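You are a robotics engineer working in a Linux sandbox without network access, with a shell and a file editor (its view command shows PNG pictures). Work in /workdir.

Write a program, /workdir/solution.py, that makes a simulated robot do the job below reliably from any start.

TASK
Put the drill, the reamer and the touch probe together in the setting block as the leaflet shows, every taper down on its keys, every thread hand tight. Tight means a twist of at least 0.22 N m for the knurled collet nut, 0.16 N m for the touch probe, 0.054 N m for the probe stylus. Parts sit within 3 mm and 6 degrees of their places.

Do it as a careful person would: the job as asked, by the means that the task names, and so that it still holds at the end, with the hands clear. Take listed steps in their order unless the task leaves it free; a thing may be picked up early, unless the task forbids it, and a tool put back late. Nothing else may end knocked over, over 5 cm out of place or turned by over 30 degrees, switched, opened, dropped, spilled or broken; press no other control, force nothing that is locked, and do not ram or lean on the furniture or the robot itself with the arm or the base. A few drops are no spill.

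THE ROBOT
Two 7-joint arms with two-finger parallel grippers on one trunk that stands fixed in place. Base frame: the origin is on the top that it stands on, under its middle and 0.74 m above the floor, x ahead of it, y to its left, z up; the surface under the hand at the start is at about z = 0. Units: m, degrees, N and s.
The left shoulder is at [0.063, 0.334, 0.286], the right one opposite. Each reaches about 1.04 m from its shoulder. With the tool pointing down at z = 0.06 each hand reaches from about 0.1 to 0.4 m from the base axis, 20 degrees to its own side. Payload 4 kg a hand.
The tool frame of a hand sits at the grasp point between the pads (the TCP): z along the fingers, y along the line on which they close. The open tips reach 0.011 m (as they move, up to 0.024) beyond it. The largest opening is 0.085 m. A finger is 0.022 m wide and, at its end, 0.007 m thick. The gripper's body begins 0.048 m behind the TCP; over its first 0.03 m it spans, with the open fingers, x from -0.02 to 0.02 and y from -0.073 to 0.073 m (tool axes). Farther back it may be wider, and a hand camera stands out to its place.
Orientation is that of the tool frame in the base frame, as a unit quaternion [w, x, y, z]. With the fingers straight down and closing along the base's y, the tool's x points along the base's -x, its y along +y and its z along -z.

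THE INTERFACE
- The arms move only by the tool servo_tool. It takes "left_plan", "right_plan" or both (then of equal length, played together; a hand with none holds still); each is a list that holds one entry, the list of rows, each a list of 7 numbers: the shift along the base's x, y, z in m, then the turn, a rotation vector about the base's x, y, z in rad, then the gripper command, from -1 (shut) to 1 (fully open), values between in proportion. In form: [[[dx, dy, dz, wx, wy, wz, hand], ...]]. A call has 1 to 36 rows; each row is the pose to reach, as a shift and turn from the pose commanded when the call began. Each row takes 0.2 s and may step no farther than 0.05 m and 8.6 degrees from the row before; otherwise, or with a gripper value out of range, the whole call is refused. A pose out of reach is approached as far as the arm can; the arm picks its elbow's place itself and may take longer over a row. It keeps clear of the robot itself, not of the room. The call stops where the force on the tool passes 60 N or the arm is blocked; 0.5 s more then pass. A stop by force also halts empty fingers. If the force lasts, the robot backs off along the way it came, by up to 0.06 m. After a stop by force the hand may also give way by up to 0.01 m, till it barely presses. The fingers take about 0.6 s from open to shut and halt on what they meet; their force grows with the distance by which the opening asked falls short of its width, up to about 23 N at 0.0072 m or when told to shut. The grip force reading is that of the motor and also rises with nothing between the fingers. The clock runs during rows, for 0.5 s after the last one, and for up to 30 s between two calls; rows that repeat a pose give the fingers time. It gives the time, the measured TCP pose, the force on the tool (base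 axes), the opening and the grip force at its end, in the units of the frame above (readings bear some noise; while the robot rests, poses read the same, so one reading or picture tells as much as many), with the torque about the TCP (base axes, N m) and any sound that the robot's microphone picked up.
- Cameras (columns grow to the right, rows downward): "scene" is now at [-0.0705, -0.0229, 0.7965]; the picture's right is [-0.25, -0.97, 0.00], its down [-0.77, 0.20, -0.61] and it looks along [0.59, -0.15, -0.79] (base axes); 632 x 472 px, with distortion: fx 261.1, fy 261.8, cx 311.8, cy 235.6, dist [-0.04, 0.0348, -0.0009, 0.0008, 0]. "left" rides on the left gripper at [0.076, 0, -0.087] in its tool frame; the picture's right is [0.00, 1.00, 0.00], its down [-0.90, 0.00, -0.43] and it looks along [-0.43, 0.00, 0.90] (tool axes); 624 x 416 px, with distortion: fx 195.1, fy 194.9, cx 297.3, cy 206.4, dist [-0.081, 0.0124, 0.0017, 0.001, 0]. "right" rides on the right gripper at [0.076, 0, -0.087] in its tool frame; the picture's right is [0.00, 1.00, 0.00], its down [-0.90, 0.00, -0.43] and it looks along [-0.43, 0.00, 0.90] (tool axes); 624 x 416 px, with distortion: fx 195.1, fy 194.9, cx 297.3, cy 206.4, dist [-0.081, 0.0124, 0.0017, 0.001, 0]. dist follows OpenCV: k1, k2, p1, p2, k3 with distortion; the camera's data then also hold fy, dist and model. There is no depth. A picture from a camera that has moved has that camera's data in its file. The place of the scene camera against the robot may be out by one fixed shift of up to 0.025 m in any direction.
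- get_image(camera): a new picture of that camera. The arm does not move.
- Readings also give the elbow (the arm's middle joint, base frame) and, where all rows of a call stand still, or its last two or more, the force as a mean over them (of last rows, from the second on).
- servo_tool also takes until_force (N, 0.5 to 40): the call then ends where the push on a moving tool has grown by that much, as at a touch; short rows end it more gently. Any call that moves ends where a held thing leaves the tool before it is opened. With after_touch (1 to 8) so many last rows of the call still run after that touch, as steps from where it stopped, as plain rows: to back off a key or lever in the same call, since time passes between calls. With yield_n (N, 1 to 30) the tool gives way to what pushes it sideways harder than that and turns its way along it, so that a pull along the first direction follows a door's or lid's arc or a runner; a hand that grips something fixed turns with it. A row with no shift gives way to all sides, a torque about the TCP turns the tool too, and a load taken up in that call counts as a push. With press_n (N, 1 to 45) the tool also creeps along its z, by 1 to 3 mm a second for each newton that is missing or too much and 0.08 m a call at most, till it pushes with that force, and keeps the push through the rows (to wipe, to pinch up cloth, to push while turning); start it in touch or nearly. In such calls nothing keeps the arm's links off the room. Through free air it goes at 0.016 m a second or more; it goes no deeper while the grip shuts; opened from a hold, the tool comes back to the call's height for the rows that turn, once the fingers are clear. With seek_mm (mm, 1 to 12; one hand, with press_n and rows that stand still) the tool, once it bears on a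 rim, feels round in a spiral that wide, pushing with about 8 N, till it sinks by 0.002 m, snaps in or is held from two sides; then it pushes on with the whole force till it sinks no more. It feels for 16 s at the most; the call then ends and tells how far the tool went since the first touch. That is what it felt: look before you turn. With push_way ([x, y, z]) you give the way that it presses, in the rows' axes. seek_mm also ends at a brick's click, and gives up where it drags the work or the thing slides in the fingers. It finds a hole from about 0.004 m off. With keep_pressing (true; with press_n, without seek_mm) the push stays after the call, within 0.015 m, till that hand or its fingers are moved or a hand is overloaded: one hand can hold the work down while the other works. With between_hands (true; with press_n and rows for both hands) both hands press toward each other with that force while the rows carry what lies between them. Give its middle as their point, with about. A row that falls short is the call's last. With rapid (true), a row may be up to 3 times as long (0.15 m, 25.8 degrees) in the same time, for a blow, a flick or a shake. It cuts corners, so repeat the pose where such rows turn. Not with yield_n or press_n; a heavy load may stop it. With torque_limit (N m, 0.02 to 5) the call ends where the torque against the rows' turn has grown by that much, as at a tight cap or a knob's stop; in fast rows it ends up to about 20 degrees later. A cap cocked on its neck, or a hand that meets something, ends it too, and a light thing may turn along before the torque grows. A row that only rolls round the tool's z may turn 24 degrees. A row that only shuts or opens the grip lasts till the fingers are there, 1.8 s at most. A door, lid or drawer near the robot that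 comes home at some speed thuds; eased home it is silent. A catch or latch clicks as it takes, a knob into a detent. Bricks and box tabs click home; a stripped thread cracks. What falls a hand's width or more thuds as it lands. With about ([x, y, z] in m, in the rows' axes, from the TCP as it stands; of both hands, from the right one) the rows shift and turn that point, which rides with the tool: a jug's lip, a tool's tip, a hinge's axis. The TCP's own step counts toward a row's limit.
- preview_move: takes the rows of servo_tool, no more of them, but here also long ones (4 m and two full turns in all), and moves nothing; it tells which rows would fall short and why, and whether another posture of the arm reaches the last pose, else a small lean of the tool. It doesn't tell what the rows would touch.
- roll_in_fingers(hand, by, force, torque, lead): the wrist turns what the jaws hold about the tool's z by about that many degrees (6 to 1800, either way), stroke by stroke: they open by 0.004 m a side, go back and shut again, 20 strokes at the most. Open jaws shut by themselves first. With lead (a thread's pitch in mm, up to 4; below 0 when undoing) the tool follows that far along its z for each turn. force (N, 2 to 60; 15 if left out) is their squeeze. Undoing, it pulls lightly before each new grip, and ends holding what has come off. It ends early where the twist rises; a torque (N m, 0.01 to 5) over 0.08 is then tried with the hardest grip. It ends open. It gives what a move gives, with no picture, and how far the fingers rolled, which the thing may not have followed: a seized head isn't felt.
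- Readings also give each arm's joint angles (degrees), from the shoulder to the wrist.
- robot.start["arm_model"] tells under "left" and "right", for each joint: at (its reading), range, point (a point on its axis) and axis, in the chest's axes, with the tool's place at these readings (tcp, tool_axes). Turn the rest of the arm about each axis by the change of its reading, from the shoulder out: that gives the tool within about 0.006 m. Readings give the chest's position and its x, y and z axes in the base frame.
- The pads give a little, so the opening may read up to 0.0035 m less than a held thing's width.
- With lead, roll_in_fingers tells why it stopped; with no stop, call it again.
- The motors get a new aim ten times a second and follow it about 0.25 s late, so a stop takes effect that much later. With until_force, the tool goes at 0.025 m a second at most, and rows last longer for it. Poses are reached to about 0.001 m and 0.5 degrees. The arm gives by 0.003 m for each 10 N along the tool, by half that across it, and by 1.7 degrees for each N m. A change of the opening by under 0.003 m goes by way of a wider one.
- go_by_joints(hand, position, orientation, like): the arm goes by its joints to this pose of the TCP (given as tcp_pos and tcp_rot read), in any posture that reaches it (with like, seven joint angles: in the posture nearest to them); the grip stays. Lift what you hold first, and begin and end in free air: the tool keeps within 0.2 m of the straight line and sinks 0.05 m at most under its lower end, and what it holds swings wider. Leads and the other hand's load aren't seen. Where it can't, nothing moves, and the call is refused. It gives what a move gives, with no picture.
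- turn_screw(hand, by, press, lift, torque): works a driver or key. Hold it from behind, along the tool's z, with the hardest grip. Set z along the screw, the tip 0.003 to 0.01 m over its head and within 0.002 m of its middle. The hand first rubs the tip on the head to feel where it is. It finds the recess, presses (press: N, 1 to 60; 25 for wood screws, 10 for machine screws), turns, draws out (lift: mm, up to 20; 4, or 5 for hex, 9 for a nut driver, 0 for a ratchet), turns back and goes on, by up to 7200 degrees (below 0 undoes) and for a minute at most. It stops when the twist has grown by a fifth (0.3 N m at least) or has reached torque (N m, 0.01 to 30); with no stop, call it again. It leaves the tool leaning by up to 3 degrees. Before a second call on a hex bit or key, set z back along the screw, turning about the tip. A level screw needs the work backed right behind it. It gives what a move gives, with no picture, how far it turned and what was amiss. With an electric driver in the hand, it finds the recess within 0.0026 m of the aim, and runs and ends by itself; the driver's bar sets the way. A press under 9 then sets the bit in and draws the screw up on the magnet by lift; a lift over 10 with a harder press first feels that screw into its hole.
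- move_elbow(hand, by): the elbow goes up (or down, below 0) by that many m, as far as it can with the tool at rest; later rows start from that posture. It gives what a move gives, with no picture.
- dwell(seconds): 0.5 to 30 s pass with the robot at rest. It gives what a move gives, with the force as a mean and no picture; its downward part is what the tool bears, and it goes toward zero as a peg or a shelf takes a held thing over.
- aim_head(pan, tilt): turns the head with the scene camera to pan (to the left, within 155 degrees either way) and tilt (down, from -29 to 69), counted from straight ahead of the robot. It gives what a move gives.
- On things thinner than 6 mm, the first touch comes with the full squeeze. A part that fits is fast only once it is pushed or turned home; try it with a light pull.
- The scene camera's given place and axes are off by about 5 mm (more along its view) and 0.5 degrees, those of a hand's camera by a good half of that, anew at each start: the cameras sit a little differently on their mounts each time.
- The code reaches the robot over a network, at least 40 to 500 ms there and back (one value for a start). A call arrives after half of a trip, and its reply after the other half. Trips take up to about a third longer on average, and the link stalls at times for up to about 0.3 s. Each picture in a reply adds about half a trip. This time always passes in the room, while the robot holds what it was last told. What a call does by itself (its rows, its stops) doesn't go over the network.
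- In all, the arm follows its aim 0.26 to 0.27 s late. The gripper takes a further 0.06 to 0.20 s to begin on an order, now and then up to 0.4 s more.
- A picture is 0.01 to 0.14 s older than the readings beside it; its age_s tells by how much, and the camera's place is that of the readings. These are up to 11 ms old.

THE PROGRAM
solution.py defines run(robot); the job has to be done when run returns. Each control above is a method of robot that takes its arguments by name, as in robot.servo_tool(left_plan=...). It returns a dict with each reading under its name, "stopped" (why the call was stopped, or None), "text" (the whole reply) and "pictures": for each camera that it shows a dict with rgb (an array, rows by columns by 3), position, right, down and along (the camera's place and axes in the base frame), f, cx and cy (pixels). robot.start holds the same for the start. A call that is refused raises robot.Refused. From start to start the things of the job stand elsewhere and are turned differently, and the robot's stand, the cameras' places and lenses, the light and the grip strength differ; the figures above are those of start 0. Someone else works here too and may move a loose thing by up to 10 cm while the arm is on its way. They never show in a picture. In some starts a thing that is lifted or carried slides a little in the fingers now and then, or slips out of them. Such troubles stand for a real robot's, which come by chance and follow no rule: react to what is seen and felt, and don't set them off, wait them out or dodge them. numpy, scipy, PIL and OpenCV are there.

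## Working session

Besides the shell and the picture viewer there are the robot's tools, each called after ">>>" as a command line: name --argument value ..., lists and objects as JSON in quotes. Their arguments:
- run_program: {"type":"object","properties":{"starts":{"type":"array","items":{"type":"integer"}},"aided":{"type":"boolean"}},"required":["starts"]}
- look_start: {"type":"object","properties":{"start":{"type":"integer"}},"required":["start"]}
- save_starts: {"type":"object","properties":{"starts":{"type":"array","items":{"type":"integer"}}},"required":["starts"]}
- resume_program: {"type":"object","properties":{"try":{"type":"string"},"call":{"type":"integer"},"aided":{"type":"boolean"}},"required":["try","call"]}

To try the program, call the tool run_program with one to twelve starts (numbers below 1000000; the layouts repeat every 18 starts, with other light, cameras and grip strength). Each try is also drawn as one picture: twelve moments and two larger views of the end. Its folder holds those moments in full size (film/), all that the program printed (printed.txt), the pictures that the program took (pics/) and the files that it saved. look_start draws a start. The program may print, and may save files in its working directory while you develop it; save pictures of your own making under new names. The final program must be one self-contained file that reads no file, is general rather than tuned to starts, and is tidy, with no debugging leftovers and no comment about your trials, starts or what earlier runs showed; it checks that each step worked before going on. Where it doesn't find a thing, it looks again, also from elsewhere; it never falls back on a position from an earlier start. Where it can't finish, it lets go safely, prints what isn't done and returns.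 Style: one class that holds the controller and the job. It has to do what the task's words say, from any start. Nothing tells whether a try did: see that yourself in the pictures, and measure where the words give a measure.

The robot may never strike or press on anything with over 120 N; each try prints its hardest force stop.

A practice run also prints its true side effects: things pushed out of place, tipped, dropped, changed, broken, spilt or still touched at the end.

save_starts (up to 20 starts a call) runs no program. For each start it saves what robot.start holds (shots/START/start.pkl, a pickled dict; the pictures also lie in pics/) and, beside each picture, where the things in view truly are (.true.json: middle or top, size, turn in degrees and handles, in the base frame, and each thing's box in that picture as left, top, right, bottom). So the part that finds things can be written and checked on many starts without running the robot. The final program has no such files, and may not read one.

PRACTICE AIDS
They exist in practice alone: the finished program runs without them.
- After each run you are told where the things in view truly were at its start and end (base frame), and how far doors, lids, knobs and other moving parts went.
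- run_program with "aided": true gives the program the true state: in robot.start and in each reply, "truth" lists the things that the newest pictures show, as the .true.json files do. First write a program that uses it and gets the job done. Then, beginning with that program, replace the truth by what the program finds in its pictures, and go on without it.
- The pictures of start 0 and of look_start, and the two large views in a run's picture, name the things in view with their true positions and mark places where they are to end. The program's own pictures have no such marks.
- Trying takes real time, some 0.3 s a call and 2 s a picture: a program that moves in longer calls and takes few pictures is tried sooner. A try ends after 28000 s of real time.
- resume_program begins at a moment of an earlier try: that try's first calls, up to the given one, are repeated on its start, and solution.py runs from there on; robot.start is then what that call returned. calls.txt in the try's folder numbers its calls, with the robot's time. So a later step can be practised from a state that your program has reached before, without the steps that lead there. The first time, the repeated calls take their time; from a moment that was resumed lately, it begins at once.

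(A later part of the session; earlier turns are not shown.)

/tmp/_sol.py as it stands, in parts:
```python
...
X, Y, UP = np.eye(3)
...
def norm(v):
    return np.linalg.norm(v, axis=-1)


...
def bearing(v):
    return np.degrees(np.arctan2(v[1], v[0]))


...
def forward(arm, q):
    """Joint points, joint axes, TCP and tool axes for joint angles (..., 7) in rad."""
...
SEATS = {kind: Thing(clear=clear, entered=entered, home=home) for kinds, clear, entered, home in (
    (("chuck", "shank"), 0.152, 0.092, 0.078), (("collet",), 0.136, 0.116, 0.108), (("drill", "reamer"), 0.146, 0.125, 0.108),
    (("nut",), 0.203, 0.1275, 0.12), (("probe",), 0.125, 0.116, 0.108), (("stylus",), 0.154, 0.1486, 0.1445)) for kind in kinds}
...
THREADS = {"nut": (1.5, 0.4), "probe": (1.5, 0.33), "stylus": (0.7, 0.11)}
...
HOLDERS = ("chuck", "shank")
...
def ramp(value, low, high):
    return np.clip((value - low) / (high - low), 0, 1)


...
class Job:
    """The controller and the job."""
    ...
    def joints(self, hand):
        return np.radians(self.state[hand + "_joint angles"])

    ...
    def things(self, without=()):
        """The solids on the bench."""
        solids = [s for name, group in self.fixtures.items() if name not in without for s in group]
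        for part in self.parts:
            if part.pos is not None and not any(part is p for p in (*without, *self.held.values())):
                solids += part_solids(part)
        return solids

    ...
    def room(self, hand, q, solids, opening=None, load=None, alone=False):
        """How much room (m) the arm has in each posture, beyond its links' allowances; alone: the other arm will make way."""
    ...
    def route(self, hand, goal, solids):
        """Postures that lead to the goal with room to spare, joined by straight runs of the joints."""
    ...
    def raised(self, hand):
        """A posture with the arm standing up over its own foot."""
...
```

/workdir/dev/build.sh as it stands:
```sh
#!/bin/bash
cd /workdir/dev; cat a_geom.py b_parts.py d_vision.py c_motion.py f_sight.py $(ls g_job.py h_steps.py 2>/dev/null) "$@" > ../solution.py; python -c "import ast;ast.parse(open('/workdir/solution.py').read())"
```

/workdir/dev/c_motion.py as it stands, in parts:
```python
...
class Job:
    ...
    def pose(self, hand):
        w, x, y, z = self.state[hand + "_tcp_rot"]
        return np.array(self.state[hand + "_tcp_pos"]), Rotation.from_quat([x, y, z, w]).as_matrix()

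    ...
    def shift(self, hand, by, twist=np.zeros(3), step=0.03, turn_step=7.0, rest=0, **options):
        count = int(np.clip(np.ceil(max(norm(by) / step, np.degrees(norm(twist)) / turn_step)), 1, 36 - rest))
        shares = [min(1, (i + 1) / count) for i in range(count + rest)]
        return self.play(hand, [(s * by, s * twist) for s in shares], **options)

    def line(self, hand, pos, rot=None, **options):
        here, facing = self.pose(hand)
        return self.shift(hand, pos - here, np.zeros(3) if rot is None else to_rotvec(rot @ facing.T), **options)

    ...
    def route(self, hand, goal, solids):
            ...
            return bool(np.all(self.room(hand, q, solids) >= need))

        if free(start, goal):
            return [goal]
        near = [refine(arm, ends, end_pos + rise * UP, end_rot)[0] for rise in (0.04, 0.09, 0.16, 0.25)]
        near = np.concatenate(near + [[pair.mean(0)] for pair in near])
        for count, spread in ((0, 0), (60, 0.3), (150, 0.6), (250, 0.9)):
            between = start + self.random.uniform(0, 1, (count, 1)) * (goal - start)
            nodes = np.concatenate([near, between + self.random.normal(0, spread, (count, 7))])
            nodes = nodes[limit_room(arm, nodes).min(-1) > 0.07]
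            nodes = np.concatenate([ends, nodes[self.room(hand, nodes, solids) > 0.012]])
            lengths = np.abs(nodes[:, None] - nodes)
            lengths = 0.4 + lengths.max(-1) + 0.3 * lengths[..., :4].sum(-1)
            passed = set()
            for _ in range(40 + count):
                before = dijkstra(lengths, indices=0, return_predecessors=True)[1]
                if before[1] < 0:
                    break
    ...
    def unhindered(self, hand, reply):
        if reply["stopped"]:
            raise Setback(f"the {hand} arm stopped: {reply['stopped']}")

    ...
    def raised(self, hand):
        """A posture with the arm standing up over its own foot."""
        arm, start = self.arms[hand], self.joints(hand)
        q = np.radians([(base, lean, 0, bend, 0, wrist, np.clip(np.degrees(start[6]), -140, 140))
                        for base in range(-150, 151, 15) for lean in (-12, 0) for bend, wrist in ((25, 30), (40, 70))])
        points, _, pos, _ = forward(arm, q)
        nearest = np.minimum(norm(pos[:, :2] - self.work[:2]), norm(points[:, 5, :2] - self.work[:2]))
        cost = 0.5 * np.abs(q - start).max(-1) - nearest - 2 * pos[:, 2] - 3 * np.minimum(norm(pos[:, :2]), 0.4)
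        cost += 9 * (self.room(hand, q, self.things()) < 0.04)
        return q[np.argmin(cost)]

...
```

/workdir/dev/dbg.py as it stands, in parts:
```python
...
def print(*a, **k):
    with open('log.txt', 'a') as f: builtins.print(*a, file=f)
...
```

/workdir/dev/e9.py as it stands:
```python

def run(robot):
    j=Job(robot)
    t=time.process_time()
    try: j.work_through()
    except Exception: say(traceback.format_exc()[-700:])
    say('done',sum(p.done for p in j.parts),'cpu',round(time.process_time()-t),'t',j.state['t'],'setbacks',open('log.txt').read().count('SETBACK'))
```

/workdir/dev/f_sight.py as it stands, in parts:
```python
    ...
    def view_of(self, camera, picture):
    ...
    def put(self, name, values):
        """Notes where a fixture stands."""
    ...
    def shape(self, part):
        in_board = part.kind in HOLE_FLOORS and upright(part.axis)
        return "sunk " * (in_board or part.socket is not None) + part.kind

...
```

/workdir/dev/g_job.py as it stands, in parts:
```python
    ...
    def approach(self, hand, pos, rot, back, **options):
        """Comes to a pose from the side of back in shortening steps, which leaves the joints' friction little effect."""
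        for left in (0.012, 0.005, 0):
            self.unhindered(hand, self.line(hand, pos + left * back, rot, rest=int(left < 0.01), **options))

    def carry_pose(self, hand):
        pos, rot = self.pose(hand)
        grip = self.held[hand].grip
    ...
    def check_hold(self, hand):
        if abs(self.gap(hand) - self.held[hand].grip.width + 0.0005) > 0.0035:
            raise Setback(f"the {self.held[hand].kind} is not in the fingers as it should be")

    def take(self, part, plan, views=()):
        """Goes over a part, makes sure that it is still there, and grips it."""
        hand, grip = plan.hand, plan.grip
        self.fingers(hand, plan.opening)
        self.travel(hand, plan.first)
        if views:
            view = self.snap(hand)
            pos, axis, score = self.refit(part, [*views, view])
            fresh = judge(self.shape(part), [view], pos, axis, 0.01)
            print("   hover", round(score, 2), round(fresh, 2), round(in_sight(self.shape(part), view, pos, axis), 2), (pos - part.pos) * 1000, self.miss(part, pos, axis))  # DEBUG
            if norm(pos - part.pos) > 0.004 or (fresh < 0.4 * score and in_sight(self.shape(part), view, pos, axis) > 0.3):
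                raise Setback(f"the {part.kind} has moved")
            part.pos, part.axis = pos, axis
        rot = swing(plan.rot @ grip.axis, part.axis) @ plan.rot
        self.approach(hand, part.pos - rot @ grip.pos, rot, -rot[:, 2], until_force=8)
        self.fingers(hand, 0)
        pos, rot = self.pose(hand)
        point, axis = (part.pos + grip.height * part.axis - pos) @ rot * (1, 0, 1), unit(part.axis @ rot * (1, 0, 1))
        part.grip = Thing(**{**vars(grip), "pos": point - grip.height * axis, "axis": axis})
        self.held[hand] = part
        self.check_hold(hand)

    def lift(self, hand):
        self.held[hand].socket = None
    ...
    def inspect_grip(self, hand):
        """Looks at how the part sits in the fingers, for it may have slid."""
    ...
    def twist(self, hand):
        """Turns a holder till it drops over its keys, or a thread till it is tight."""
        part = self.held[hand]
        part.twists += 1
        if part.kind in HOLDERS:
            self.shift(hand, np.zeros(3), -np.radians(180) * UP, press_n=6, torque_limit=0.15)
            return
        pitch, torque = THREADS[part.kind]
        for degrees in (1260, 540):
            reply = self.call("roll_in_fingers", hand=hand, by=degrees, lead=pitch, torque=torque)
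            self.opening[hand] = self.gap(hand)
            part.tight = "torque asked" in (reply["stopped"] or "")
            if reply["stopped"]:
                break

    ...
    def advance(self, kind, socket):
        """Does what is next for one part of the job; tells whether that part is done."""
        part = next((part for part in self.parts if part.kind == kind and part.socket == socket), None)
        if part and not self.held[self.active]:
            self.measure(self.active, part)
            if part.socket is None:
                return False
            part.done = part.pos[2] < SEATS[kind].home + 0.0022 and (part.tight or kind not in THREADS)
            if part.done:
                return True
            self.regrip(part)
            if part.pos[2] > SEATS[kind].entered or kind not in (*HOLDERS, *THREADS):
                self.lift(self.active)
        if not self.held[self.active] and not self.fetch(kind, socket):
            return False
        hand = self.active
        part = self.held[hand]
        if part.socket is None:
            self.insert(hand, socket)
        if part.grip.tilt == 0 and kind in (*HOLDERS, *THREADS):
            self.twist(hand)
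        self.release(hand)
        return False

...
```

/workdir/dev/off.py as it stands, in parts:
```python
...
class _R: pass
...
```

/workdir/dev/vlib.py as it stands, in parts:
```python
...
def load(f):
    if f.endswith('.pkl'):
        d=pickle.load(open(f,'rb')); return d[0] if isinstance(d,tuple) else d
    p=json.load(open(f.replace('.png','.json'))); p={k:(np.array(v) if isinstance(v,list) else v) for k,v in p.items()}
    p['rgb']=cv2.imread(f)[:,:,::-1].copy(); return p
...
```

```bash
cd /workdir/runs; cut -c1-230 018_start1/log.txt
```

```text
   view 1 scene
   view 2 right
   view 3 left
block 0.5756693848914478
   #1 t1.8 l 1r [0.0,0.0,0.0] 0d  -> [456.9,-53.5,382.0] F[0.1,0.1,-0.1] Mz0.0 o85.4 
   #2 t3.0 r 1r [0.0,0.0,0.0] 0d  -> [385.3,-468.7,377.2] F[0.3,-0.2,0.6] Mz-0.01 o85.3 
   #3 t5.7 r go_by_joints  -> [438.6,-684.6,777.0] F[-0.6,-0.3,-0.1] Mz0.0 o85.3 
   #4 t8.3 r go_by_joints  -> [158.8,-498.3,1229.9] F[0.0,-0.3,-0.5] Mz-0.02 o85.3 
   #5 t10.6 l 6r [-79.7,-62.5,-69.0] 0d  -> [375.7,-118.0,313.7] F[-1.2,0.2,-0.1] Mz0.01 o85.4 
   view 4 left
   #7 t17.0 l go_by_joints  -> [442.8,-180.8,312.4] F[0.4,-0.1,0.1] Mz0.0 o85.4 
   view 5 left
carrier [ 0.2466  0.035  -1.2476] 0.7732535405544456
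leaflet [ 0.7822 -0.286  -0.6543] 0.7247622287017436
board [ 0.533  -0.4039 -0.3289] 0.6350877284022991
   #9 t27.2 l go_by_joints  -> [79.3,112.5,203.2] F[0.2,0.7,-0.3] Mz0.0 o85.4 
   view 6 left
   #11 t33.1 l 21r [86.6,-153.8,-0.2] 135d  -> [166.9,-40.7,202.6] F[0.3,0.0,0.8] Mz0.01 o85.4 
   view 7 left
   #13 t38.2 l 17r [276.2,-149.2,0.4] 90d  -> [442.9,-191.2,203.2] F[0.4,-0.1,-0.4] Mz0.03 o85.4 
   view 8 left
   #15 t44.1 l 19r [-291.5,315.7,-41.1] 111d  -> [153.8,127.0,163.9] F[0.6,0.5,0.6] Mz-0.01 o85.4 
   #16 t47.7 l 13r [-146.6,-260.1,39.1] 54d  -> [2.3,-136.5,200.3] F[0.1,-0.2,-0.4] Mz0.0 o85.4 
   view 9 left
   #18 t51.1 l 8r [143.6,62.9,-44.7] 43d  -> [148.6,-71.5,155.5] F[-0.2,0.4,1.0] Mz-0.01 o85.4 
   #19 t53.7 l 8r [189.4,-48.8,3.0] 40d  -> [336.8,-117.1,160.2] F[0.5,0.8,0.6] Mz0.01 o85.4 
   view 10 left
   #21 t57.3 l 10r [75.4,-24.2,14.6] 43d  -> [413.0,-144.5,176.3] F[0.3,-0.4,0.1] Mz0.01 o85.4 
   view 11 left
   #23 t64.6 l 23r [173.4,105.8,607.4] 83d  -> [588.1,-40.4,783.1] F[-0.6,0.4,-0.8] Mz0.0 o85.4 
   #24 t68.2 l go_by_joints  -> [42.4,319.6,1255.2] F[-0.6,-0.3,-0.6] Mz-0.02 o85.4 
   #25 t71.8 l 9r [205.4,59.3,-25.0] 26d  -> [246.6,378.3,1231.3] F[-0.4,0.0,0.4] Mz0.01 o85.4 
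   #26 t77.5 r 23r [446.8,-247.1,-481.0] 85d  -> [606.9,-743.3,747.9] F[0.4,0.4,-0.8] Mz0.02 o85.3 
   #27 t81.5 r go_by_joints  -> [675.6,-490.6,202.9] F[0.2,0.3,0.1] Mz0.02 o85.3 
   view 12 right
   #29 t85.5 r 10r [-15.8,234.6,0.1] 45d  -> [659.2,-257.3,202.5] F[-0.1,0.4,0.4] Mz0.0 o85.3 
   view 13 right
   #31 t89.9 r 13r [-300.4,-231.3,0.5] 45d  -> [359.7,-489.4,208.6] F[-0.6,-0.3,-0.6] Mz-0.02 o85.3 
   view 14 right
   #33 t94.8 r 15r [159.4,375.5,-5.6] 45d  -> [518.6,-112.4,199.6] F[-0.2,0.6,0.5] Mz0.02 o85.3 
   view 15 right
   #35 t98.1 r 7r [-140.9,2.7,-41.1] 20d  -> [378.4,-110.2,157.6] F[-0.1,0.3,0.0] Mz-0.01 o85.3 
   view 16 right
   #37 t103.1 r 17r [47.1,-136.8,5.1] 102d  -> [426.7,-245.7,161.1] F[-0.4,0.0,0.3] Mz-0.03 o85.3 
   view 17 right
calibration 42 0.25853704048606113 [ 3.2044 -1.639   0.5597  2.9392 -0.9664  0.664  -0.3409  0.86    3.761   4.6411  1.2885 -2.0862]
calibration 40 0.17734936105239818 [ 3.0394 -1.7176  0.5777  3.0769 -1.2914  0.5869 -0.5753  0.5147  3.9121  5.6194  0.7151 -1.9111]
carrier [ 0.2472  0.0367 -1.2563] 0.7191931718529403
leaflet [ 0.7806 -0.2863 -0.6694] 0.7099481184221008
board [ 0.5319 -0.3991 -0.3225] 0.7289148850684585
   hole drill 0.5 [ 0.5512 -0.3419  0.004 ]
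   hole reamer 0.31 [ 0.5319 -0.3988  0.004 ]
   hole reamer 0.24 [ 0.5513 -0.3417  0.004 ]
   hole stylus 0.22 [ 0.5134 -0.4561  0.016 ]
   hole stylus 0.13 [ 0.5329 -0.3999  0.016 ]
   hole stylus 0.1 [ 0.5513 -0.343   0.016 ]
   hole drill 0.06 [ 0.5321 -0.3987  0.004 ]
   hole reamer 0.05 [ 0.5109 -0.4577  0.004 ]
   hole drill -0.1 [ 0.5104 -0.4575  0.004 ]
   found chuck 0.28 err [-1.6, -1.6, 0.5] tilt 91/89
   found chuck 0.18 err [-0.9, -1.1, 0.3] tilt 83/82
   found nut 0.51 err [-0.3, 0.0, -0.5] tilt 0/0
   found nut 0.49 err [-0.5, -0.0, -0.5] tilt 0/0
   found probe 0.44 err [-1.1, -0.3, 0.0] tilt 0/0
   found shank 0.09 err [0.9, 0.2, 4.9] tilt 90/75
   found collet 0.36 err [-0.1, 0.3, 0.0] tilt 0/0
   found collet 0.32 err [-1.3, -0.0, 0.0] tilt 0/0
== chuck 0 103.1
   #39 t136.8 r 11r [43.5,208.3,-42.8] 62d  -> [469.0,-37.5,120.8] F[0.1,-0.5,0.5] Mz-0.01 o85.3 
   view 18 right
   #41 t143.4 r 24r [-111.3,-18.1,-2.5] 150d  -> [357.5,-55.4,116.7] F[0.1,0.2,0.2] Mz-0.03 o85.3 
   view 19 right
   observed chuck 0.12 err [-93.8, -15.1, 3.2] tilt 91/75
== chuck 0 143.4
   #43 t151.5 r 6r [-138.0,26.3,0.4] 0d  -> [218.8,-29.9,118.8] F[0.2,-0.1,-0.9] Mz0.01 o85.3 
   view 20 right
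   #45 t157.3 r 21r [59.3,5.2,14.7] 126d  -> [279.2,-23.5,130.5] F[0.1,-0.5,-0.5] Mz0.03 o85.3 
   view 21 right
   observed chuck 0.24 err [-0.4, -0.5, -0.0] tilt 81/82
   plan chuck right 65 2.0 0.066 8.0
   #47 t162.9 r 2r [0.0,0.0,0.0] 0d  -> [279.1,-23.3,130.5] F[0.3,0.0,-0.2] Mz0.01 o66.1 
   #48 t165.9 r 10r [45.4,6.2,-43.3] 46d  -> [322.8,-19.2,89.2] F[0.3,1.3,0.3] Mz0.0 o66.1 
   view 22 right
   hover 0.26 0.24 0.78 [-0.0516  0.112   0.0208] err [-0.5, -0.4, 0.0] tilt 82/82
   #50 t169.5 r 2r [-24.1,-1.5,-42.3] 0d {'until_force': 8} -> [299.5,-19.9,45.5] F[0.0,0.0,0.4] Mz0.01 o66.1 
   #51 t171.0 r 2r [-4.6,-1.4,-4.5] 0d {'until_force': 8} -> [294.9,-20.7,41.8] F[0.2,0.1,0.1] Mz-0.01 o66.1 
   #52 t172.5 r 2r [-2.7,-1.0,-5.0] 0d {'until_force': 8} -> [292.3,-22.9,37.2] F[0.4,0.7,-0.3] Mz0.0 o66.1 
   #53 t174.8 r 2r [0.0,0.0,0.0] 0d  -> [292.3,-23.1,37.0] F[0.1,0.0,-0.2] Mz0.01 o45.7 
   #54 t177.0 r 6r [0.0,0.0,30.0] 0d {'until_force': 25} -> [293.2,-22.2,66.7] F[-0.1,0.3,-4.1] Mz0.0 o45.7 
   #55 t178.8 r 4r [0.0,0.0,60.0] 0d  -> [293.0,-20.9,128.3] F[-0.6,0.1,-5.1] Mz0.0 o45.7 
   #56 t186.2 r go_by_joints  -> [310.4,-131.3,186.6] F[0.0,0.1,-4.7] Mz-0.01 o45.7 
   view 23 right
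   in hand 0.19 0.32 believed err [0.5, 0.5, 0.1] tilt 0/1 fit err [0.9, 0.5, 1.8] tilt 0/1
   #58 t188.3 r 1r [0.3,0.5,-9.5] 0d {'until_force': 6} -> [311.9,-129.6,176.9] F[0.6,-0.4,-4.3] Mz0.0 o45.7 
   #59 t189.7 r 2r [-1.2,-1.2,-6.8] 0d {'until_force': 6} -> [309.9,-131.4,170.7] F[-0.1,-0.1,-4.8] Mz-0.02 o45.7 
   #60 t191.1 r 2r [0.8,0.6,-5.6] 0d {'until_force': 6} -> [310.0,-130.4,165.7] F[0.3,0.1,-4.1] Mz0.0 o45.7 
   #61 t193.8 r 9r [0.7,-0.4,-38.6] 0d {'until_force': 5} -> [310.8,-129.9,125.7] F[0.3,0.1,-4.7] Mz-0.01 o45.7 
   #62 t197.7 r 16r [-0.1,-0.9,-37.6] 0d {'until_force': 4} -> [311.9,-131.2,97.0] F[0.5,-0.2,-4.2] Mz0.01 o45.7 {'stopped': "stopped in row 15 (right hand): the force on the tool changed by as much as was asked; the commanded pos
   foot [ 0.0011 -0.0004  0.0839]
   foot [ 0.0011 -0.0004  0.0839]
   #63 t199.3 r 2r [0.0,0.0,0.0] 0d  -> [311.8,-131.1,97.0] F[0.0,-0.1,0.1] Mz0.02 o60.3 
   #64 t201.2 r 5r [14.0,-52.5,25.4] 0d  -> [324.4,-183.0,122.7] F[-0.4,-0.1,-0.4] Mz0.01 o60.3 
== chuck 0 201.2
   #65 t206.3 r go_by_joints  -> [289.5,-189.5,134.4] F[0.0,0.1,0.0] Mz-0.02 o60.3 
   view 24 right
   measured chuck 0.35 0.0765 err [-1.0, 0.4, -1.5] tilt 0/0
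   #67 t210.2 r go_by_joints  -> [304.2,-189.9,268.9] F[0.0,-0.7,0.3] Mz0.0 o60.3 
   #68 t213.6 r 12r [55.0,127.8,-134.1] 70d  -> [360.2,-62.4,134.1] F[0.5,0.7,0.9] Mz0.02 o60.3 
   view 25 right
   measured chuck 0.37 0.077 err [-1.0, 0.4, -1.0] tilt 0/0
== chuck 1 213.6
   #70 t215.8 r 2r [0.0,0.0,0.0] 0d  -> [360.2,-62.6,134.3] F[-0.3,-0.1,-0.2] Mz-0.02 o85.2 
   #71 t219.0 r go_by_joints  -> [453.8,-45.8,182.7] F[-0.9,0.4,-0.2] Mz-0.01 o85.2 
   view 26 right
   #73 t224.9 r go_by_joints  -> [519.2,-122.3,183.1] F[0.0,0.6,0.5] Mz-0.01 o85.2 
   view 27 right
   #75 t229.5 r 15r [-136.2,5.7,-0.1] 90d  -> [382.9,-116.8,184.3] F[0.5,0.5,-0.1] Mz0.0 o85.2 
   view 28 right
   #77 t233.1 r 9r [-70.7,212.3,-1.3] 0d  -> [311.6,95.2,182.1] F[0.0,0.6,-0.4] Mz0.0 o85.2 
   view 29 right
carrier [ 0.2459  0.0387 -1.2655] 0.730869318756874
leaflet [ 0.7829 -0.2418 -0.4512] 0.4065523918890652
board [ 0.5317 -0.3984 -0.3231] 0.6426506318306382
   review shank 0.11
```

```bash
cd /workdir/runs; grep -v '^   #\|^   view' 018_start9/log.txt | cut -c1-200
```

```text
block 0.4905696038584897
carrier [ 0.1796  0.0081 -0.6991] 0.6963558432272134
leaflet [ 0.708  -0.2885 -1.068 ] 0.833523626557304
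board [ 0.352  -0.4536 -0.9337] 0.7625757091347234
calibration 39 0.2152126867934477 [ 0.7577  1.4413 -2.0238 -3.2587  3.3586 -4.0156 -0.0796 -0.251   1.1795 -2.5516  5.3674 -6.2977]
calibration 39 0.20695517415445172 [ 0.6804  1.7366 -2.1949 -3.9145  3.1686 -4.2888  0.1179 -0.5026  2.1008 -2.338   4.3103 -5.0618]
carrier [ 0.1785  0.0105 -0.7113] 0.6185320707039651
leaflet [ 0.7073 -0.2909 -1.0697] 0.7479445472233228
board [ 0.3493 -0.4563 -0.9392] 0.7486394856948142
   hole drill 0.48 [ 0.398  -0.4201  0.004 ]
   hole reamer 0.29 [ 0.3496 -0.4556  0.004 ]
   hole reamer 0.27 [ 0.3979 -0.4202  0.004 ]
   hole stylus 0.27 [ 0.3011 -0.4917  0.016 ]
   hole stylus 0.13 [ 0.3486 -0.4566  0.016 ]
   hole stylus 0.09 [ 0.3975 -0.4213  0.016 ]
   hole reamer 0.08 [ 0.3032 -0.4896  0.004 ]
   hole drill 0.07 [ 0.3497 -0.4563  0.004 ]
   hole drill -0.08 [ 0.304  -0.4887  0.004 ]
   found chuck 0.34 err [-0.7, -1.1, 1.2] tilt 94/93
   found chuck 0.21 err [-0.5, 0.7, 0.3] tilt 91/89
   found nut 0.55 err [0.5, -0.5, -0.5] tilt 0/0
   found nut 0.51 err [0.2, 0.5, -0.5] tilt 0/0
   found probe 0.44 err [0.2, 0.0, 0.0] tilt 0/0
   found shank 0.17 err [0.3, 0.2, -0.1] tilt 88/89
   found collet 0.26 err [0.6, -0.3, 0.0] tilt 0/0
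   found collet 0.21 err [-0.3, -0.8, 0.0] tilt 0/0
== chuck 0 107.5
   review probe 0.35
   observed chuck 0.29 err [-0.4, -1.2, 1.6] tilt 95/93
   plan chuck right 65 0.6 0.066 2.3
   hover 0.31 0.31 0.66 [-0.0163  0.5282 -1.2329] err [-0.5, -0.6, 0.1] tilt 93/93
   in hand 0.24 0.3 believed err [-1.4, -0.5, 0.3] tilt 0/1 fit err [-2.7, -0.5, 1.0] tilt 0/1
   foot [-0.0003  0.0004  0.0831]
   foot [-0.0003  0.0004  0.0831]
== chuck 0 186.7
   measured chuck 0.4 0.0815 err [-0.1, -1.0, -2.5] tilt 0/0
   measured chuck 0.37 0.0815 err [-0.1, -1.0, -2.5] tilt 0/0
== chuck 0 218.8
   measured chuck 0.28 0.0775 err [-0.1, 0.0, -0.5] tilt 0/0
   measured chuck 0.32 0.077 err [-0.1, 0.0, -1.0] tilt 0/0
== chuck 1 229.0
   observed chuck 0.24 err [-0.0, 0.9, -0.0] tilt 90/89
   plan chuck right 75 0.9 0.066 5.2
   hover 0.35 0.48 0.94 [-0.0594 -0.6469  0.016 ] err [-0.1, 0.3, -0.2] tilt 88/89
   in hand 0.25 0.26 believed err [-0.1, -0.4, 0.6] tilt 0/1 fit err [-2.2, -0.4, 1.5] tilt 1/1
   foot [-0.0006 -0.0002  0.0846]
   foot [-0.0006 -0.0002  0.0846]
== chuck 1 297.3
   measured chuck 0.38 0.083 err [0.6, 0.3, -1.0] tilt 0/0
   measured chuck 0.42 0.0825 err [0.6, 0.3, -1.5] tilt 0/0
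== chuck 1 330.2
   measured chuck 0.33 0.0765 err [0.6, -0.7, -1.5] tilt 0/0
   measured chuck 0.38 0.076 err [0.6, -0.7, -2.0] tilt 0/0
== shank 2 340.2
   observed shank 0.15 err [0.5, 0.3, -0.2] tilt 89/89
   plan shank right 55 1.4 0.066 6.5
   hover 0.19 0.26 0.58 [ 0.0847  0.0994 -0.0245] err [0.6, 0.4, -0.3] tilt 89/89
   !! go_by_joints it found no way there; nothing moved
   in hand 0.18 0.38 believed err [0.7, -0.1, -0.2] tilt 0/2 fit err [-2.0, -0.1, 4.2] tilt 1/2
   foot [0.0001 0.0005 0.0851]
   foot [0.0001 0.0005 0.0851]
== shank 2 401.5
   measured shank 0.23 0.0775 err [0.2, -0.5, -1.0] tilt 0/0
   measured shank 0.23 0.0775 err [0.2, -0.5, -1.0] tilt 0/0
== collet 0 410.7
   review probe 0.32
   observed collet 0.26 err [-0.7, -0.9, 0.0] tilt 0/0
   plan collet right 0 0.0 0.045 0.5
   hover 0.31 0.37 1.0 [0.0167 0.0101 0.    ] err [-0.7, -0.9, 0.0] tilt 0/0
   in hand 0.16 0.31 believed err [0.2, 0.3, 0.4] tilt 0/0 fit err [-1.4, 0.3, 1.4] tilt 1/0
   foot [ 0.0001 -0.0002  0.1079]
   foot [ 0.0001 -0.0002  0.1079]
== collet 0 455.9
   measured collet 0.31 0.108 err [-0.1, 0.0, 0.0] tilt 0/0
   measured collet 0.31 0.108 err [-0.1, 0.0, 0.0] tilt 0/0
== collet 1 464.1
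SETBACK the left arm finds no way
== collet 1 479.7
SETBACK the left arm finds no way
== collet 1 485.4
SETBACK the left arm finds no way
== collet 1 485.4
SETBACK the left arm finds no way
== collet 1 485.4
SETBACK the left arm finds no way
== collet 1 485.4
SETBACK the left arm finds no way
== collet 1 485.4
SETBACK the left arm finds no way
== collet 1 485.4
SETBACK the left arm finds no way
== collet 1 485.4
SETBACK the left arm finds no way
== collet 1 485.4
   observed collet 0.27 err [0.5, -0.6, 0.0] tilt 0/0
   plan collet left 0 0.0 0.045 0.4
   hover 0.29 0.26 1.0 [-0.0134  0.0396  0.    ] err [0.5, -0.5, 0.0] tilt 0/0
   in hand 0.18 0.3 believed err [-0.3, 0.1, 0.2] tilt 0/0 fit err [-1.0, 0.1, -0.6] tilt 1/0
   foot [-0.0006  0.0009  0.1079]
   foot [-0.0006  0.0009  0.1079]
== collet 1 563.5
   measured collet 0.5 0.1085 err [0.6, -1.7, 0.5] tilt 0/0
   measured collet 0.35 0.108 err [0.6, -1.7, 0.0] tilt 0/0
== drill 0 575.0
```

View /workdir/runs/018_start9/film.png

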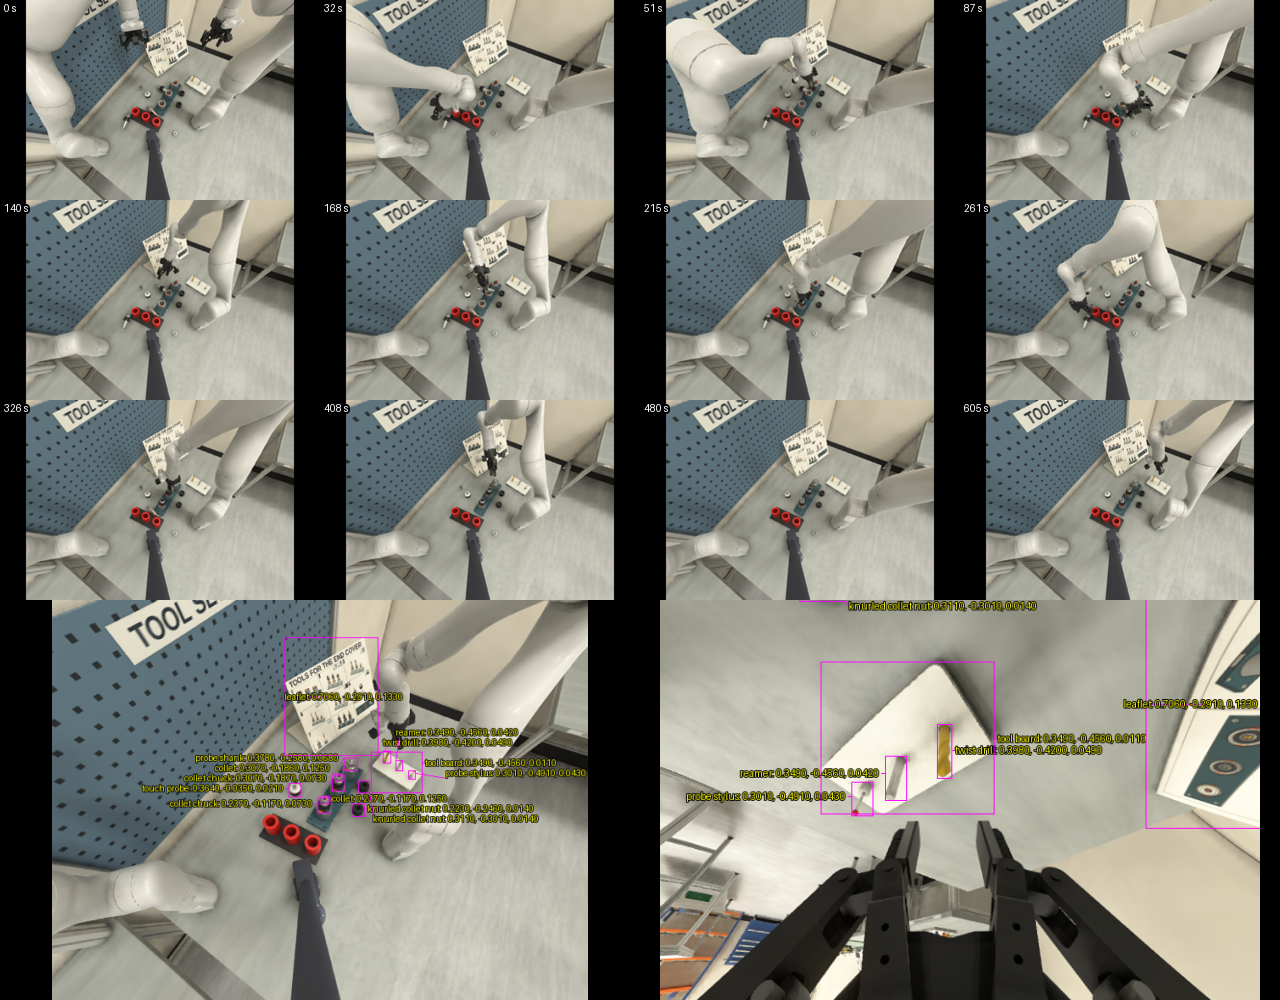

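```bash
cd /workdir/runs; sed -n '/== chuck 0 186.7/,/== chuck 1 229/p;/== collet 0 410/,/observed collet 0.27/p' 018_start9/log.txt | cut -c1-260; ls -la --time-style=full-iso 018_start9 | head -12; ls -la --time-style=full-iso 018_start9 | tail -3
```

```text
== chuck 0 186.7
   #65 t190.2 r 13r [10.2,-2.8,7.2] 75d  -> [309.3,-134.9,133.4] F[-0.8,0.7,0.4] Mz0.01 o60.1 
   view 22 right
   measured chuck 0.4 0.0815 err [-0.1, -1.0, -2.5] tilt 0/0
   #67 t193.3 r 8r [-29.4,30.8,29.5] 44d  -> [280.1,-104.6,163.5] F[0.0,0.0,-0.9] Mz0.0 o60.1 
   #68 t195.8 r go_by_joints  -> [255.2,-43.4,135.0] F[1.2,0.2,0.1] Mz-0.02 o60.1 
   view 23 right
   measured chuck 0.37 0.0815 err [-0.1, -1.0, -2.5] tilt 0/0
   #70 t197.9 r 2r [0.0,0.0,0.0] 0d  -> [255.1,-43.6,135.0] F[0.0,0.4,-0.1] Mz-0.02 o52.2 
   #71 t201.2 r 12r [-18.2,-73.4,62.5] 66d  -> [238.5,-117.2,197.5] F[0.4,-0.1,-0.9] Mz0.02 o52.2 
   #72 t203.9 r 2r [-1.6,0.2,-48.0] 0d {'until_force': 8} -> [235.3,-116.4,149.6] F[-0.7,-0.1,0.1] Mz0.03 o52.2 
   #73 t205.3 r 2r [1.6,-0.6,-7.1] 0d {'until_force': 8} -> [236.4,-117.6,142.7] F[0.2,1.2,0.0] Mz-0.05 o52.2 
   #74 t206.5 r 2r [0.5,0.6,-5.2] 0d {'until_force': 8} -> [236.8,-117.1,136.8] F[-0.1,-0.9,-0.5] Mz-0.01 o52.2 
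   #75 t208.2 r 2r [0.0,0.0,0.0] 0d  -> [237.1,-116.7,137.0] F[0.1,0.5,0.0] Mz0.0 o31.7 
   #76 t215.3 r 26r [0.0,0.0,0.0] 180d {'press_n': 6,'torque_limit': 0.15} -> [236.2,-117.5,130.9] F[0.4,0.4,0.1] Mz0.0 o31.7 {'stopped': 'stopped in row 19 (right hand): the torque grew by the amount asked; the commanded pose is now the measured one','stopped
   #77 t216.7 r 2r [0.0,0.0,0.0] 0d  -> [236.5,-117.1,132.3] F[0.2,-0.5,0.8] Mz-0.01 o46.0 
   #78 t218.8 r 6r [-0.1,0.2,90.0] 0d  -> [235.7,-118.1,222.6] F[-0.4,0.3,0.3] Mz0.03 o46.0 
== chuck 0 218.8
   #79 t221.9 r 11r [-71.3,22.3,-87.8] 51d  -> [166.2,-94.0,134.1] F[-0.2,0.4,0.8] Mz0.01 o46.0 
   view 24 right
   measured chuck 0.28 0.0775 err [-0.1, 0.0, -0.5] tilt 0/0
   #81 t225.8 r 12r [60.1,-11.1,81.0] 66d  -> [225.6,-104.2,215.2] F[0.6,-0.5,-0.4] Mz-0.02 o46.0 
   #82 t229.0 r 12r [84.7,-30.7,-80.4] 70d  -> [310.3,-136.3,135.1] F[0.3,0.1,-0.7] Mz0.0 o46.0 
   view 25 right
   measured chuck 0.32 0.077 err [-0.1, 0.0, -1.0] tilt 0/0
== chuck 1 229.0
== collet 0 410.7
   #159 t414.9 r go_by_joints  -> [467.5,-145.9,274.7] F[0.0,0.0,0.3] Mz-0.02 o60.4 
   #160 t418.4 r 13r [-79.6,175.8,-181.5] 75d  -> [383.7,30.9,92.0] F[0.6,0.0,-0.8] Mz0.03 o60.4 
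   view 40 right
   #162 t424.0 r 21r [65.0,-11.4,18.6] 125d  -> [451.0,19.3,112.7] F[-0.1,0.0,0.3] Mz0.0 o60.4 
   view 41 right
   review probe 0.32
   observed collet 0.26 err [-0.7, -0.9, 0.0] tilt 0/0
   plan collet right 0 0.0 0.045 0.5
   #164 t426.9 r 2r [0.0,0.0,0.0] 0d  -> [451.0,19.3,112.6] F[1.5,-0.4,-0.7] Mz0.01 o45.2 
   #165 t429.6 r 9r [-12.7,-17.2,-3.1] 49d  -> [438.4,0.7,108.0] F[-0.2,-0.8,0.2] Mz-0.01 o45.2 
   view 42 right
   hover 0.31 0.37 1.0 [0.0167 0.0101 0.    ] err [-0.7, -0.9, 0.0] tilt 0/0
   #167 t432.9 r 2r [-0.1,1.4,-46.5] 0d {'until_force': 8} -> [440.5,1.5,62.9] F[0.0,-0.1,-0.8] Mz-0.01 o45.2 
   #168 t434.3 r 2r [-2.2,0.6,-8.4] 0d {'until_force': 8} -> [437.3,1.9,54.4] F[-0.6,0.7,1.2] Mz-0.02 o45.2 
   #169 t435.5 r 2r [1.0,0.2,-4.9] 0d {'until_force': 8} -> [438.9,2.1,49.6] F[0.0,0.3,1.0] Mz-0.02 o45.2 
   #170 t437.7 r 2r [0.0,0.0,0.0] 0d  -> [438.7,2.1,49.6] F[-0.5,-0.5,-0.8] Mz0.01 o24.5 
   #171 t439.8 r 6r [0.0,0.0,30.0] 0d {'until_force': 25} -> [439.5,2.5,79.7] F[0.6,-0.1,-0.6] Mz0.03 o24.5 
   #172 t441.4 r 4r [0.0,0.0,60.0] 0d  -> [438.2,3.0,139.0] F[-0.8,-0.3,-1.4] Mz-0.01 o24.5 
   #173 t444.1 r 9r [-201.2,-120.1,68.6] 15d  -> [237.9,-117.2,205.2] F[0.8,0.1,-0.6] Mz-0.03 o24.5 
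   view 43 right
   in hand 0.16 0.31 believed err [0.2, 0.3, 0.4] tilt 0/0 fit err [-1.4, 0.3, 1.4] tilt 1/0
   #175 t445.9 r 1r [-0.9,0.1,-7.6] 0d {'until_force': 6} -> [237.3,-116.1,198.4] F[1.1,-0.2,-0.9] Mz0.02 o24.5 
   #176 t447.2 r 2r [-0.3,-1.0,-7.8] 0d {'until_force': 6} -> [236.1,-116.6,189.5] F[0.1,0.7,0.2] Mz0.01 o24.5 
   #177 t448.4 r 2r [0.9,-0.5,-3.9] 0d {'until_force': 6} -> [236.5,-117.8,186.4] F[0.4,0.4,-0.9] Mz-0.02 o24.5 
   #178 t452.2 r 13r [0.5,0.7,-31.8] 0d {'until_force': 4} -> [237.0,-117.3,157.5] F[-0.4,0.6,-0.2] Mz0.01 o24.5 {'stopped': "stopped in row 13 (right hand): the force on the tool changed by as much as was asked; the commanded pose now lies on the row's line,a
   foot [ 0.0001 -0.0002  0.1079]
   foot [ 0.0001 -0.0002  0.1079]
   #179 t453.9 r 2r [0.0,0.0,0.0] 0d  -> [237.0,-117.3,157.4] F[0.4,-0.9,-0.5] Mz0.02 o38.9 
   #180 t455.9 r 6r [-0.1,-0.2,90.0] 0d  -> [237.0,-118.0,248.3] F[0.3,-0.1,0.5] Mz-0.03 o38.9 
== collet 0 455.9
   #181 t460.0 r 16r [-72.6,22.2,-57.5] 100d  -> [163.0,-95.6,189.5] F[-0.5,0.2,-0.2] Mz-0.01 o38.9 
   view 44 right
   measured collet 0.31 0.108 err [-0.1, 0.0, 0.0] tilt 0/0
   #183 t464.1 r go_by_joints  -> [292.0,-64.7,190.2] F[0.7,0.1,0.4] Mz-0.01 o38.9 
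   view 45 right
   measured collet 0.31 0.108 err [-0.1, 0.0, 0.0] tilt 0/0
== collet 1 464.1
   #185 t467.8 r go_by_joints  -> [695.3,-278.7,581.0] F[0.2,0.4,-0.9] Mz0.02 o38.9 
   #186 t471.5 r 14r [-113.4,-169.4,366.9] 50d  -> [582.0,-447.1,946.8] F[-0.6,0.5,0.2] Mz0.05 o38.9 
   #187 t474.3 r go_by_joints  -> [229.8,-426.3,1230.3] F[0.9,-0.7,0.4] Mz0.0 o38.9 
SETBACK the left arm finds no way
   #188 t479.7 l 5r [-34.3,0.1,-36.4] 0d {'until_force': 15} -> [220.8,328.4,1193.1] F[0.6,-0.5,-0.3] Mz0.0 o85.1 
== collet 1 479.7
SETBACK the left arm finds no way
   #189 t485.4 l 5r [-34.3,0.1,-36.4] 0d {'until_force': 15} -> [184.8,328.7,1156.8] F[0.1,-0.7,0.4] Mz-0.01 o85.1 
== collet 1 485.4
SETBACK the left arm finds no way
== collet 1 485.4
SETBACK the left arm finds no way
== collet 1 485.4
SETBACK the left arm finds no way
== collet 1 485.4
SETBACK the left arm finds no way
== collet 1 485.4
SETBACK the left arm finds no way
== collet 1 485.4
SETBACK the left arm finds no way
== collet 1 485.4
SETBACK the left arm finds no way
== collet 1 485.4
   #190 t517.9 l 8r [16.2,-135.6,-119.4] 41d  -> [201.5,192.1,1038.6] F[-0.7,0.1,-0.1] Mz-0.04 o85.1 
   #191 t520.9 l go_by_joints  -> [411.3,-47.8,571.9] F[0.3,-0.8,0.2] Mz0.02 o85.1 
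   #192 t524.1 l go_by_joints  -> [143.4,-47.0,148.4] F[0.1,0.2,-0.1] Mz-0.04 o85.1 
   #193 t526.9 l go_by_joints  -> [-31.6,-150.0,92.7] F[-0.2,-0.6,-0.1] Mz0.0 o85.1 
   view 46 left
   #195 t531.5 l go_by_joints  -> [16.5,-168.8,111.2] F[0.4,-0.1,-0.6] Mz0.04 o85.1 
   view 47 left
   observed collet 0.27 err [0.5, -0.6, 0.0] tilt 0/0
total 42516
drwxr-xr-x  4 agent agent    4096 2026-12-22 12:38:44.035242929 +0000 .
drwxr-xr-x 37 agent agent    4096 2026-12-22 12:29:37.847267458 +0000 ..
-rw-r--r--  1 agent agent    5055 1970-01-01 00:00:00.000000000 +0000 calls.txt
drwxr-xr-x  2 agent agent    4096 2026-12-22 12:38:44.011242930 +0000 film
-rw-r--r--  1 agent agent 1437622 1970-01-01 00:00:00.000000000 +0000 film.png
-rw-r--r--  1 agent agent   25185 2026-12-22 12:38:27.104727169 +0000 log.txt
drwxr-xr-x  2 agent agent    4096 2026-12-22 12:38:27.090671046 +0000 pics
-rw-r--r--  1 agent agent     735 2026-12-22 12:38:27.203243685 +0000 printed.txt
-rw-r--r--  1 agent agent   92539 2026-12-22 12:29:37.194932916 +0000 solution.py
-rw-r--r--  1 agent agent  902116 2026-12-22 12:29:38.263267439 +0000 v001.pkl
-rw-r--r--  1 agent agent  785950 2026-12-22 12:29:38.358803747 +0000 v002.pkl
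-rw-r--r--  1 agent agent  788844 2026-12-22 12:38:10.811244421 +0000 v051.pkl
-rw-r--r--  1 agent agent  788838 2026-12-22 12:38:23.427243854 +0000 v052.pkl
-rw-r--r--  1 agent agent  788838 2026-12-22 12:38:27.104727169 +0000 v053.pkl
```

```bash
cd /workdir/dev; sed -i 's/return "sunk " \* (in_board or part.socket is not None) + part.kind/return "sunk " + part.kind if in_board or part.socket is not None else part.kind/' f_sight.py
cat >> off.py <<'E'
def at_view(run,n):
    """Job as it was at view n of a run"""
    d0=pickle.load(open(f'/workdir/runs/{run}/v001.pkl','rb')); d=pickle.load(open(f'/workdir/runs/{run}/v{n:03d}.pkl','rb'))
    r=_R(); r.start=dict(d0[1]); j=Job(r); j.state.update(d[1]); e=d[3]
    j.mounts=e['mounts']; j.parts=e['parts']; j.held=e['held']; j.opening=e['opening']; j.active=e['active']
    for k,(p,R) in e['places'].items(): j.put(k,np.array([p[0],p[1],np.radians(bearing(R[:,0]))]))
    return j
def get_view(j,run,n):
    d=pickle.load(open(f'/workdir/runs/{run}/v{n:03d}.pkl','rb')); old=dict(j.state); j.state.update(d[1]); v=j.view_of(d[2],d[0]); v.truth=d[1].get('truth',[]); v.state=d[1]; j.state=old; return v
E
cat > t15.py <<'E'
from off import *
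j=at_view('018_start9',45)
print(j.state['left_joint angles'], j.state['left_tcp_pos'])
j.state['right_joint angles']=np.degrees(j.raised('right')).tolist(); print(j.state['right_joint angles'])
q=j.joints('left'); print('room',j.room('left',q,j.things()))
g=at_view('018_start9',46).joints('left'); print(np.degrees(g), j.room('left',g,j.things()))
qs=np.linspace(q,g,30); print(j.room('left',qs,j.things())); print(forward(j.arms['left'],qs)[2][::3])
for i in range(3):
    t=time.process_time()
    try: print(np.degrees(j.route('left',g,j.things())))
    except Exception as e: print(e)
    print(time.process_time()-t)
E
python t15.py; head -30 /workdir/runs/018_start9/calls.txt; sed -n '15,32p' /workdir/runs/018_start9/log.txt | cut -c1-150; grep -n "go_by_joints  -> \[2.*12[0-9][0-9]\.\|r .*-> \[.*,12[0-9][0-9]\." /workdir/runs/018_start9/log.txt | cut -c1-150
```

```text
[-1.1, -11.9, 0.4, 24.5, -2.2, 30.7, -120.0] [0.254, 0.3286, 1.2296]
[-29.999999999999996, -12.000000000000002, 0.0, 25.0, 0.0, 29.999999999999996, -112.90000000000002]
room -0.019791390834611528
[ 90.2  54.3 -28.9  71.2  26.3  81.  -91.5] 0.015683171408889283
[-0.0198 -0.0465 -0.0672 -0.0818 -0.0901 -0.0924 -0.0887 -0.0794 -0.0648 -0.0452 -0.0213  0.0066  0.0378  0.04    0.04    0.04    0.04    0.04    0.04    0.04    0.04    0.04    0.0201 -0.021
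 -0.0369 -0.0712 -0.0698 -0.0559 -0.0222  0.0157]
[[ 0.2541  0.329   1.2297]
 [ 0.4132  0.259   1.1454]
 [ 0.5222  0.1447  1.0305]
 [ 0.5692  0.0094  0.8941]
 [ 0.5528 -0.1218  0.746 ]
 [ 0.4821 -0.2269  0.5964]
 [ 0.3736 -0.2904  0.4541]
 [ 0.2479 -0.3057  0.3268]
 [ 0.1251 -0.275   0.2197]
 [ 0.0216 -0.2082  0.1359]]
the left arm finds no way
4.014316586
the left arm finds no way
1.8608108900000007
the left arm finds no way
3.0646424429999994
1 1.7 s servo_tool
2 2.8 s servo_tool
3 5.5 s go_by_joints
4 8.0 s go_by_joints
5 10.4 s servo_tool
6 10.7 s get_image
7 14.9 s servo_tool
8 15.2 s get_image
9 23.8 s go_by_joints
10 27.4 s servo_tool
11 27.7 s get_image
12 31.7 s servo_tool
13 34.5 s servo_tool
14 34.9 s get_image
15 39.3 s servo_tool
16 39.6 s get_image
17 42.4 s servo_tool
18 42.7 s get_image
19 45.5 s servo_tool
20 45.8 s get_image
21 51.4 s servo_tool
22 51.7 s get_image
23 54.9 s go_by_joints
24 59.3 s servo_tool
25 63.0 s go_by_joints
26 68.7 s servo_tool
27 73.4 s servo_tool
28 73.7 s get_image
29 79.4 s servo_tool
30 82.9 s servo_tool
board [ 0.352  -0.4536 -0.9337] 0.7625757091347234
   #9 t23.8 l go_by_joints  -> [306.7,193.1,367.1] F[0.3,0.3,0.1] Mz0.01 o85.1 
   #10 t27.4 l 14r [-336.2,-45.2,-164.1] 55d  -> [-30.3,148.8,203.2] F[-0.4,-0.2,-0.7] Mz0.0 o85.1 
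   view 6 left
   #12 t31.7 l 13r [256.2,33.9,-27.2] 70d  -> [225.9,182.7,176.2] F[-0.5,-0.8,0.4] Mz-0.01 o85.1 
   #13 t34.5 l 10r [-130.0,-224.4,26.8] 45d  -> [97.0,-40.1,204.3] F[-0.7,0.1,1.4] Mz-0.04 o85.1 
   view 7 left
   #15 t39.3 l 16r [276.8,-146.7,-1.3] 90d  -> [374.1,-190.2,199.9] F[-0.2,-0.3,-0.3] Mz0.01 o85.1 
   view 8 left
   #17 t42.4 l 8r [-141.0,-138.6,3.1] 0d  -> [234.4,-327.9,202.8] F[0.0,-0.6,0.4] Mz-0.02 o85.1 
   view 9 left
   #19 t45.5 l 8r [15.3,134.5,-28.0] 36d  -> [248.3,-193.7,178.8] F[-0.3,-0.2,0.8] Mz-0.01 o85.1 
   view 10 left
   #21 t51.4 l 22r [60.1,-4.1,12.4] 125d  -> [308.0,-197.9,189.8] F[-0.2,-0.1,0.9] Mz-0.01 o85.1 
   view 11 left
   #23 t54.9 l go_by_joints  -> [314.1,-204.6,620.6] F[0.2,0.2,0.3] Mz0.0 o85.1 
   #24 t59.3 l 18r [-224.9,277.6,402.5] 61d  -> [87.0,71.5,1023.6] F[-0.3,-0.6,0.4] Mz-0.02 o85.1 
   #25 t63.0 l go_by_joints  -> [254.3,328.8,1229.4] F[0.3,-0.6,0.3] Mz0.02 o85.1 
8:   #4 t8.0 r go_by_joints  -> [230.0,-426.6,1229.5] F[1.2,-0.6,0.3] Mz-0.04 o85.2 
32:   #25 t63.0 l go_by_joints  -> [254.3,328.8,1229.4] F[0.3,-0.6,0.3] Mz0.02 o85.1 
266:   #187 t474.3 r go_by_joints  -> [229.8,-426.3,1230.3] F[0.9,-0.7,0.4] Mz0.0 o38.9 
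328:   #221 t586.6 l go_by_joints  -> [254.8,328.8,1230.2] F[-0.8,0.1,0.3] Mz0.01 o39.3 
```

```bash
cd /workdir/dev; python - <<'E'
import re
s=open('c_motion.py').read()
s=s.replace("cost += 9 * (self.room(hand, q, self.things()) < 0.04)","cost += 9 * ramp(self.room(hand, q, self.things()), 0.038, 0)")
s=s.replace("""            nodes = np.concatenate([near, between + self.random.normal(0, spread, (count, 7))])
""","""            corners = start + self.random.integers(0, 3, (count // 2, 7)) * (goal - start) / 2
            nodes = np.concatenate([near, corners, between + self.random.normal(0, spread, (count, 7))])
""")
open('c_motion.py','w').write(s)
s=open('g_job.py').read()
s=s.replace("""            self.shift(hand, np.zeros(3), -np.radians(180) * UP, press_n=6, torque_limit=0.15)
""","""            reply = self.shift(hand, np.zeros(3), -np.radians(180) * UP, press_n=6, torque_limit=0.15)
            part.tight = "torque" in (reply["stopped"] or "")
""")
s=s.replace("part.done = part.pos[2] < SEATS[kind].home + 0.0022 and (part.tight or kind not in THREADS)","part.done = part.pos[2] < SEATS[kind].home + 0.0022 and (part.tight or kind not in (*HOLDERS, *THREADS))")
s=s.replace("""        for left in (0.012, 0.005, 0):
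            self.unhindered(hand, self.line(hand, pos + left * back, rot, rest=int(left < 0.01), **options))
""","""        for left in (0.012, 0.005, 0):
            reply = self.line(hand, pos + left * back, rot, rest=int(left < 0.01), **options)
            if norm(self.pose(hand)[0] - pos) > 0.003:
                self.unhindered(hand, reply)
""")
s=s.replace("""        self.held[hand] = part
        self.check_hold(hand)
""","""        self.held[hand] = part
        self.check_hold(hand)
        self.inspect_grip(hand)  # DEBUG
""")
open('g_job.py','w').write(s)
E
python t15.py | head -3; ./build.sh dbg.py e9.py
```

```text
[-1.1, -11.9, 0.4, 24.5, -2.2, 30.7, -120.0] [0.254, 0.3286, 1.2296]
[-29.999999999999996, -12.000000000000002, 0.0, 25.0, 0.0, 29.999999999999996, -112.90000000000002]
room -0.019791390834611528
```

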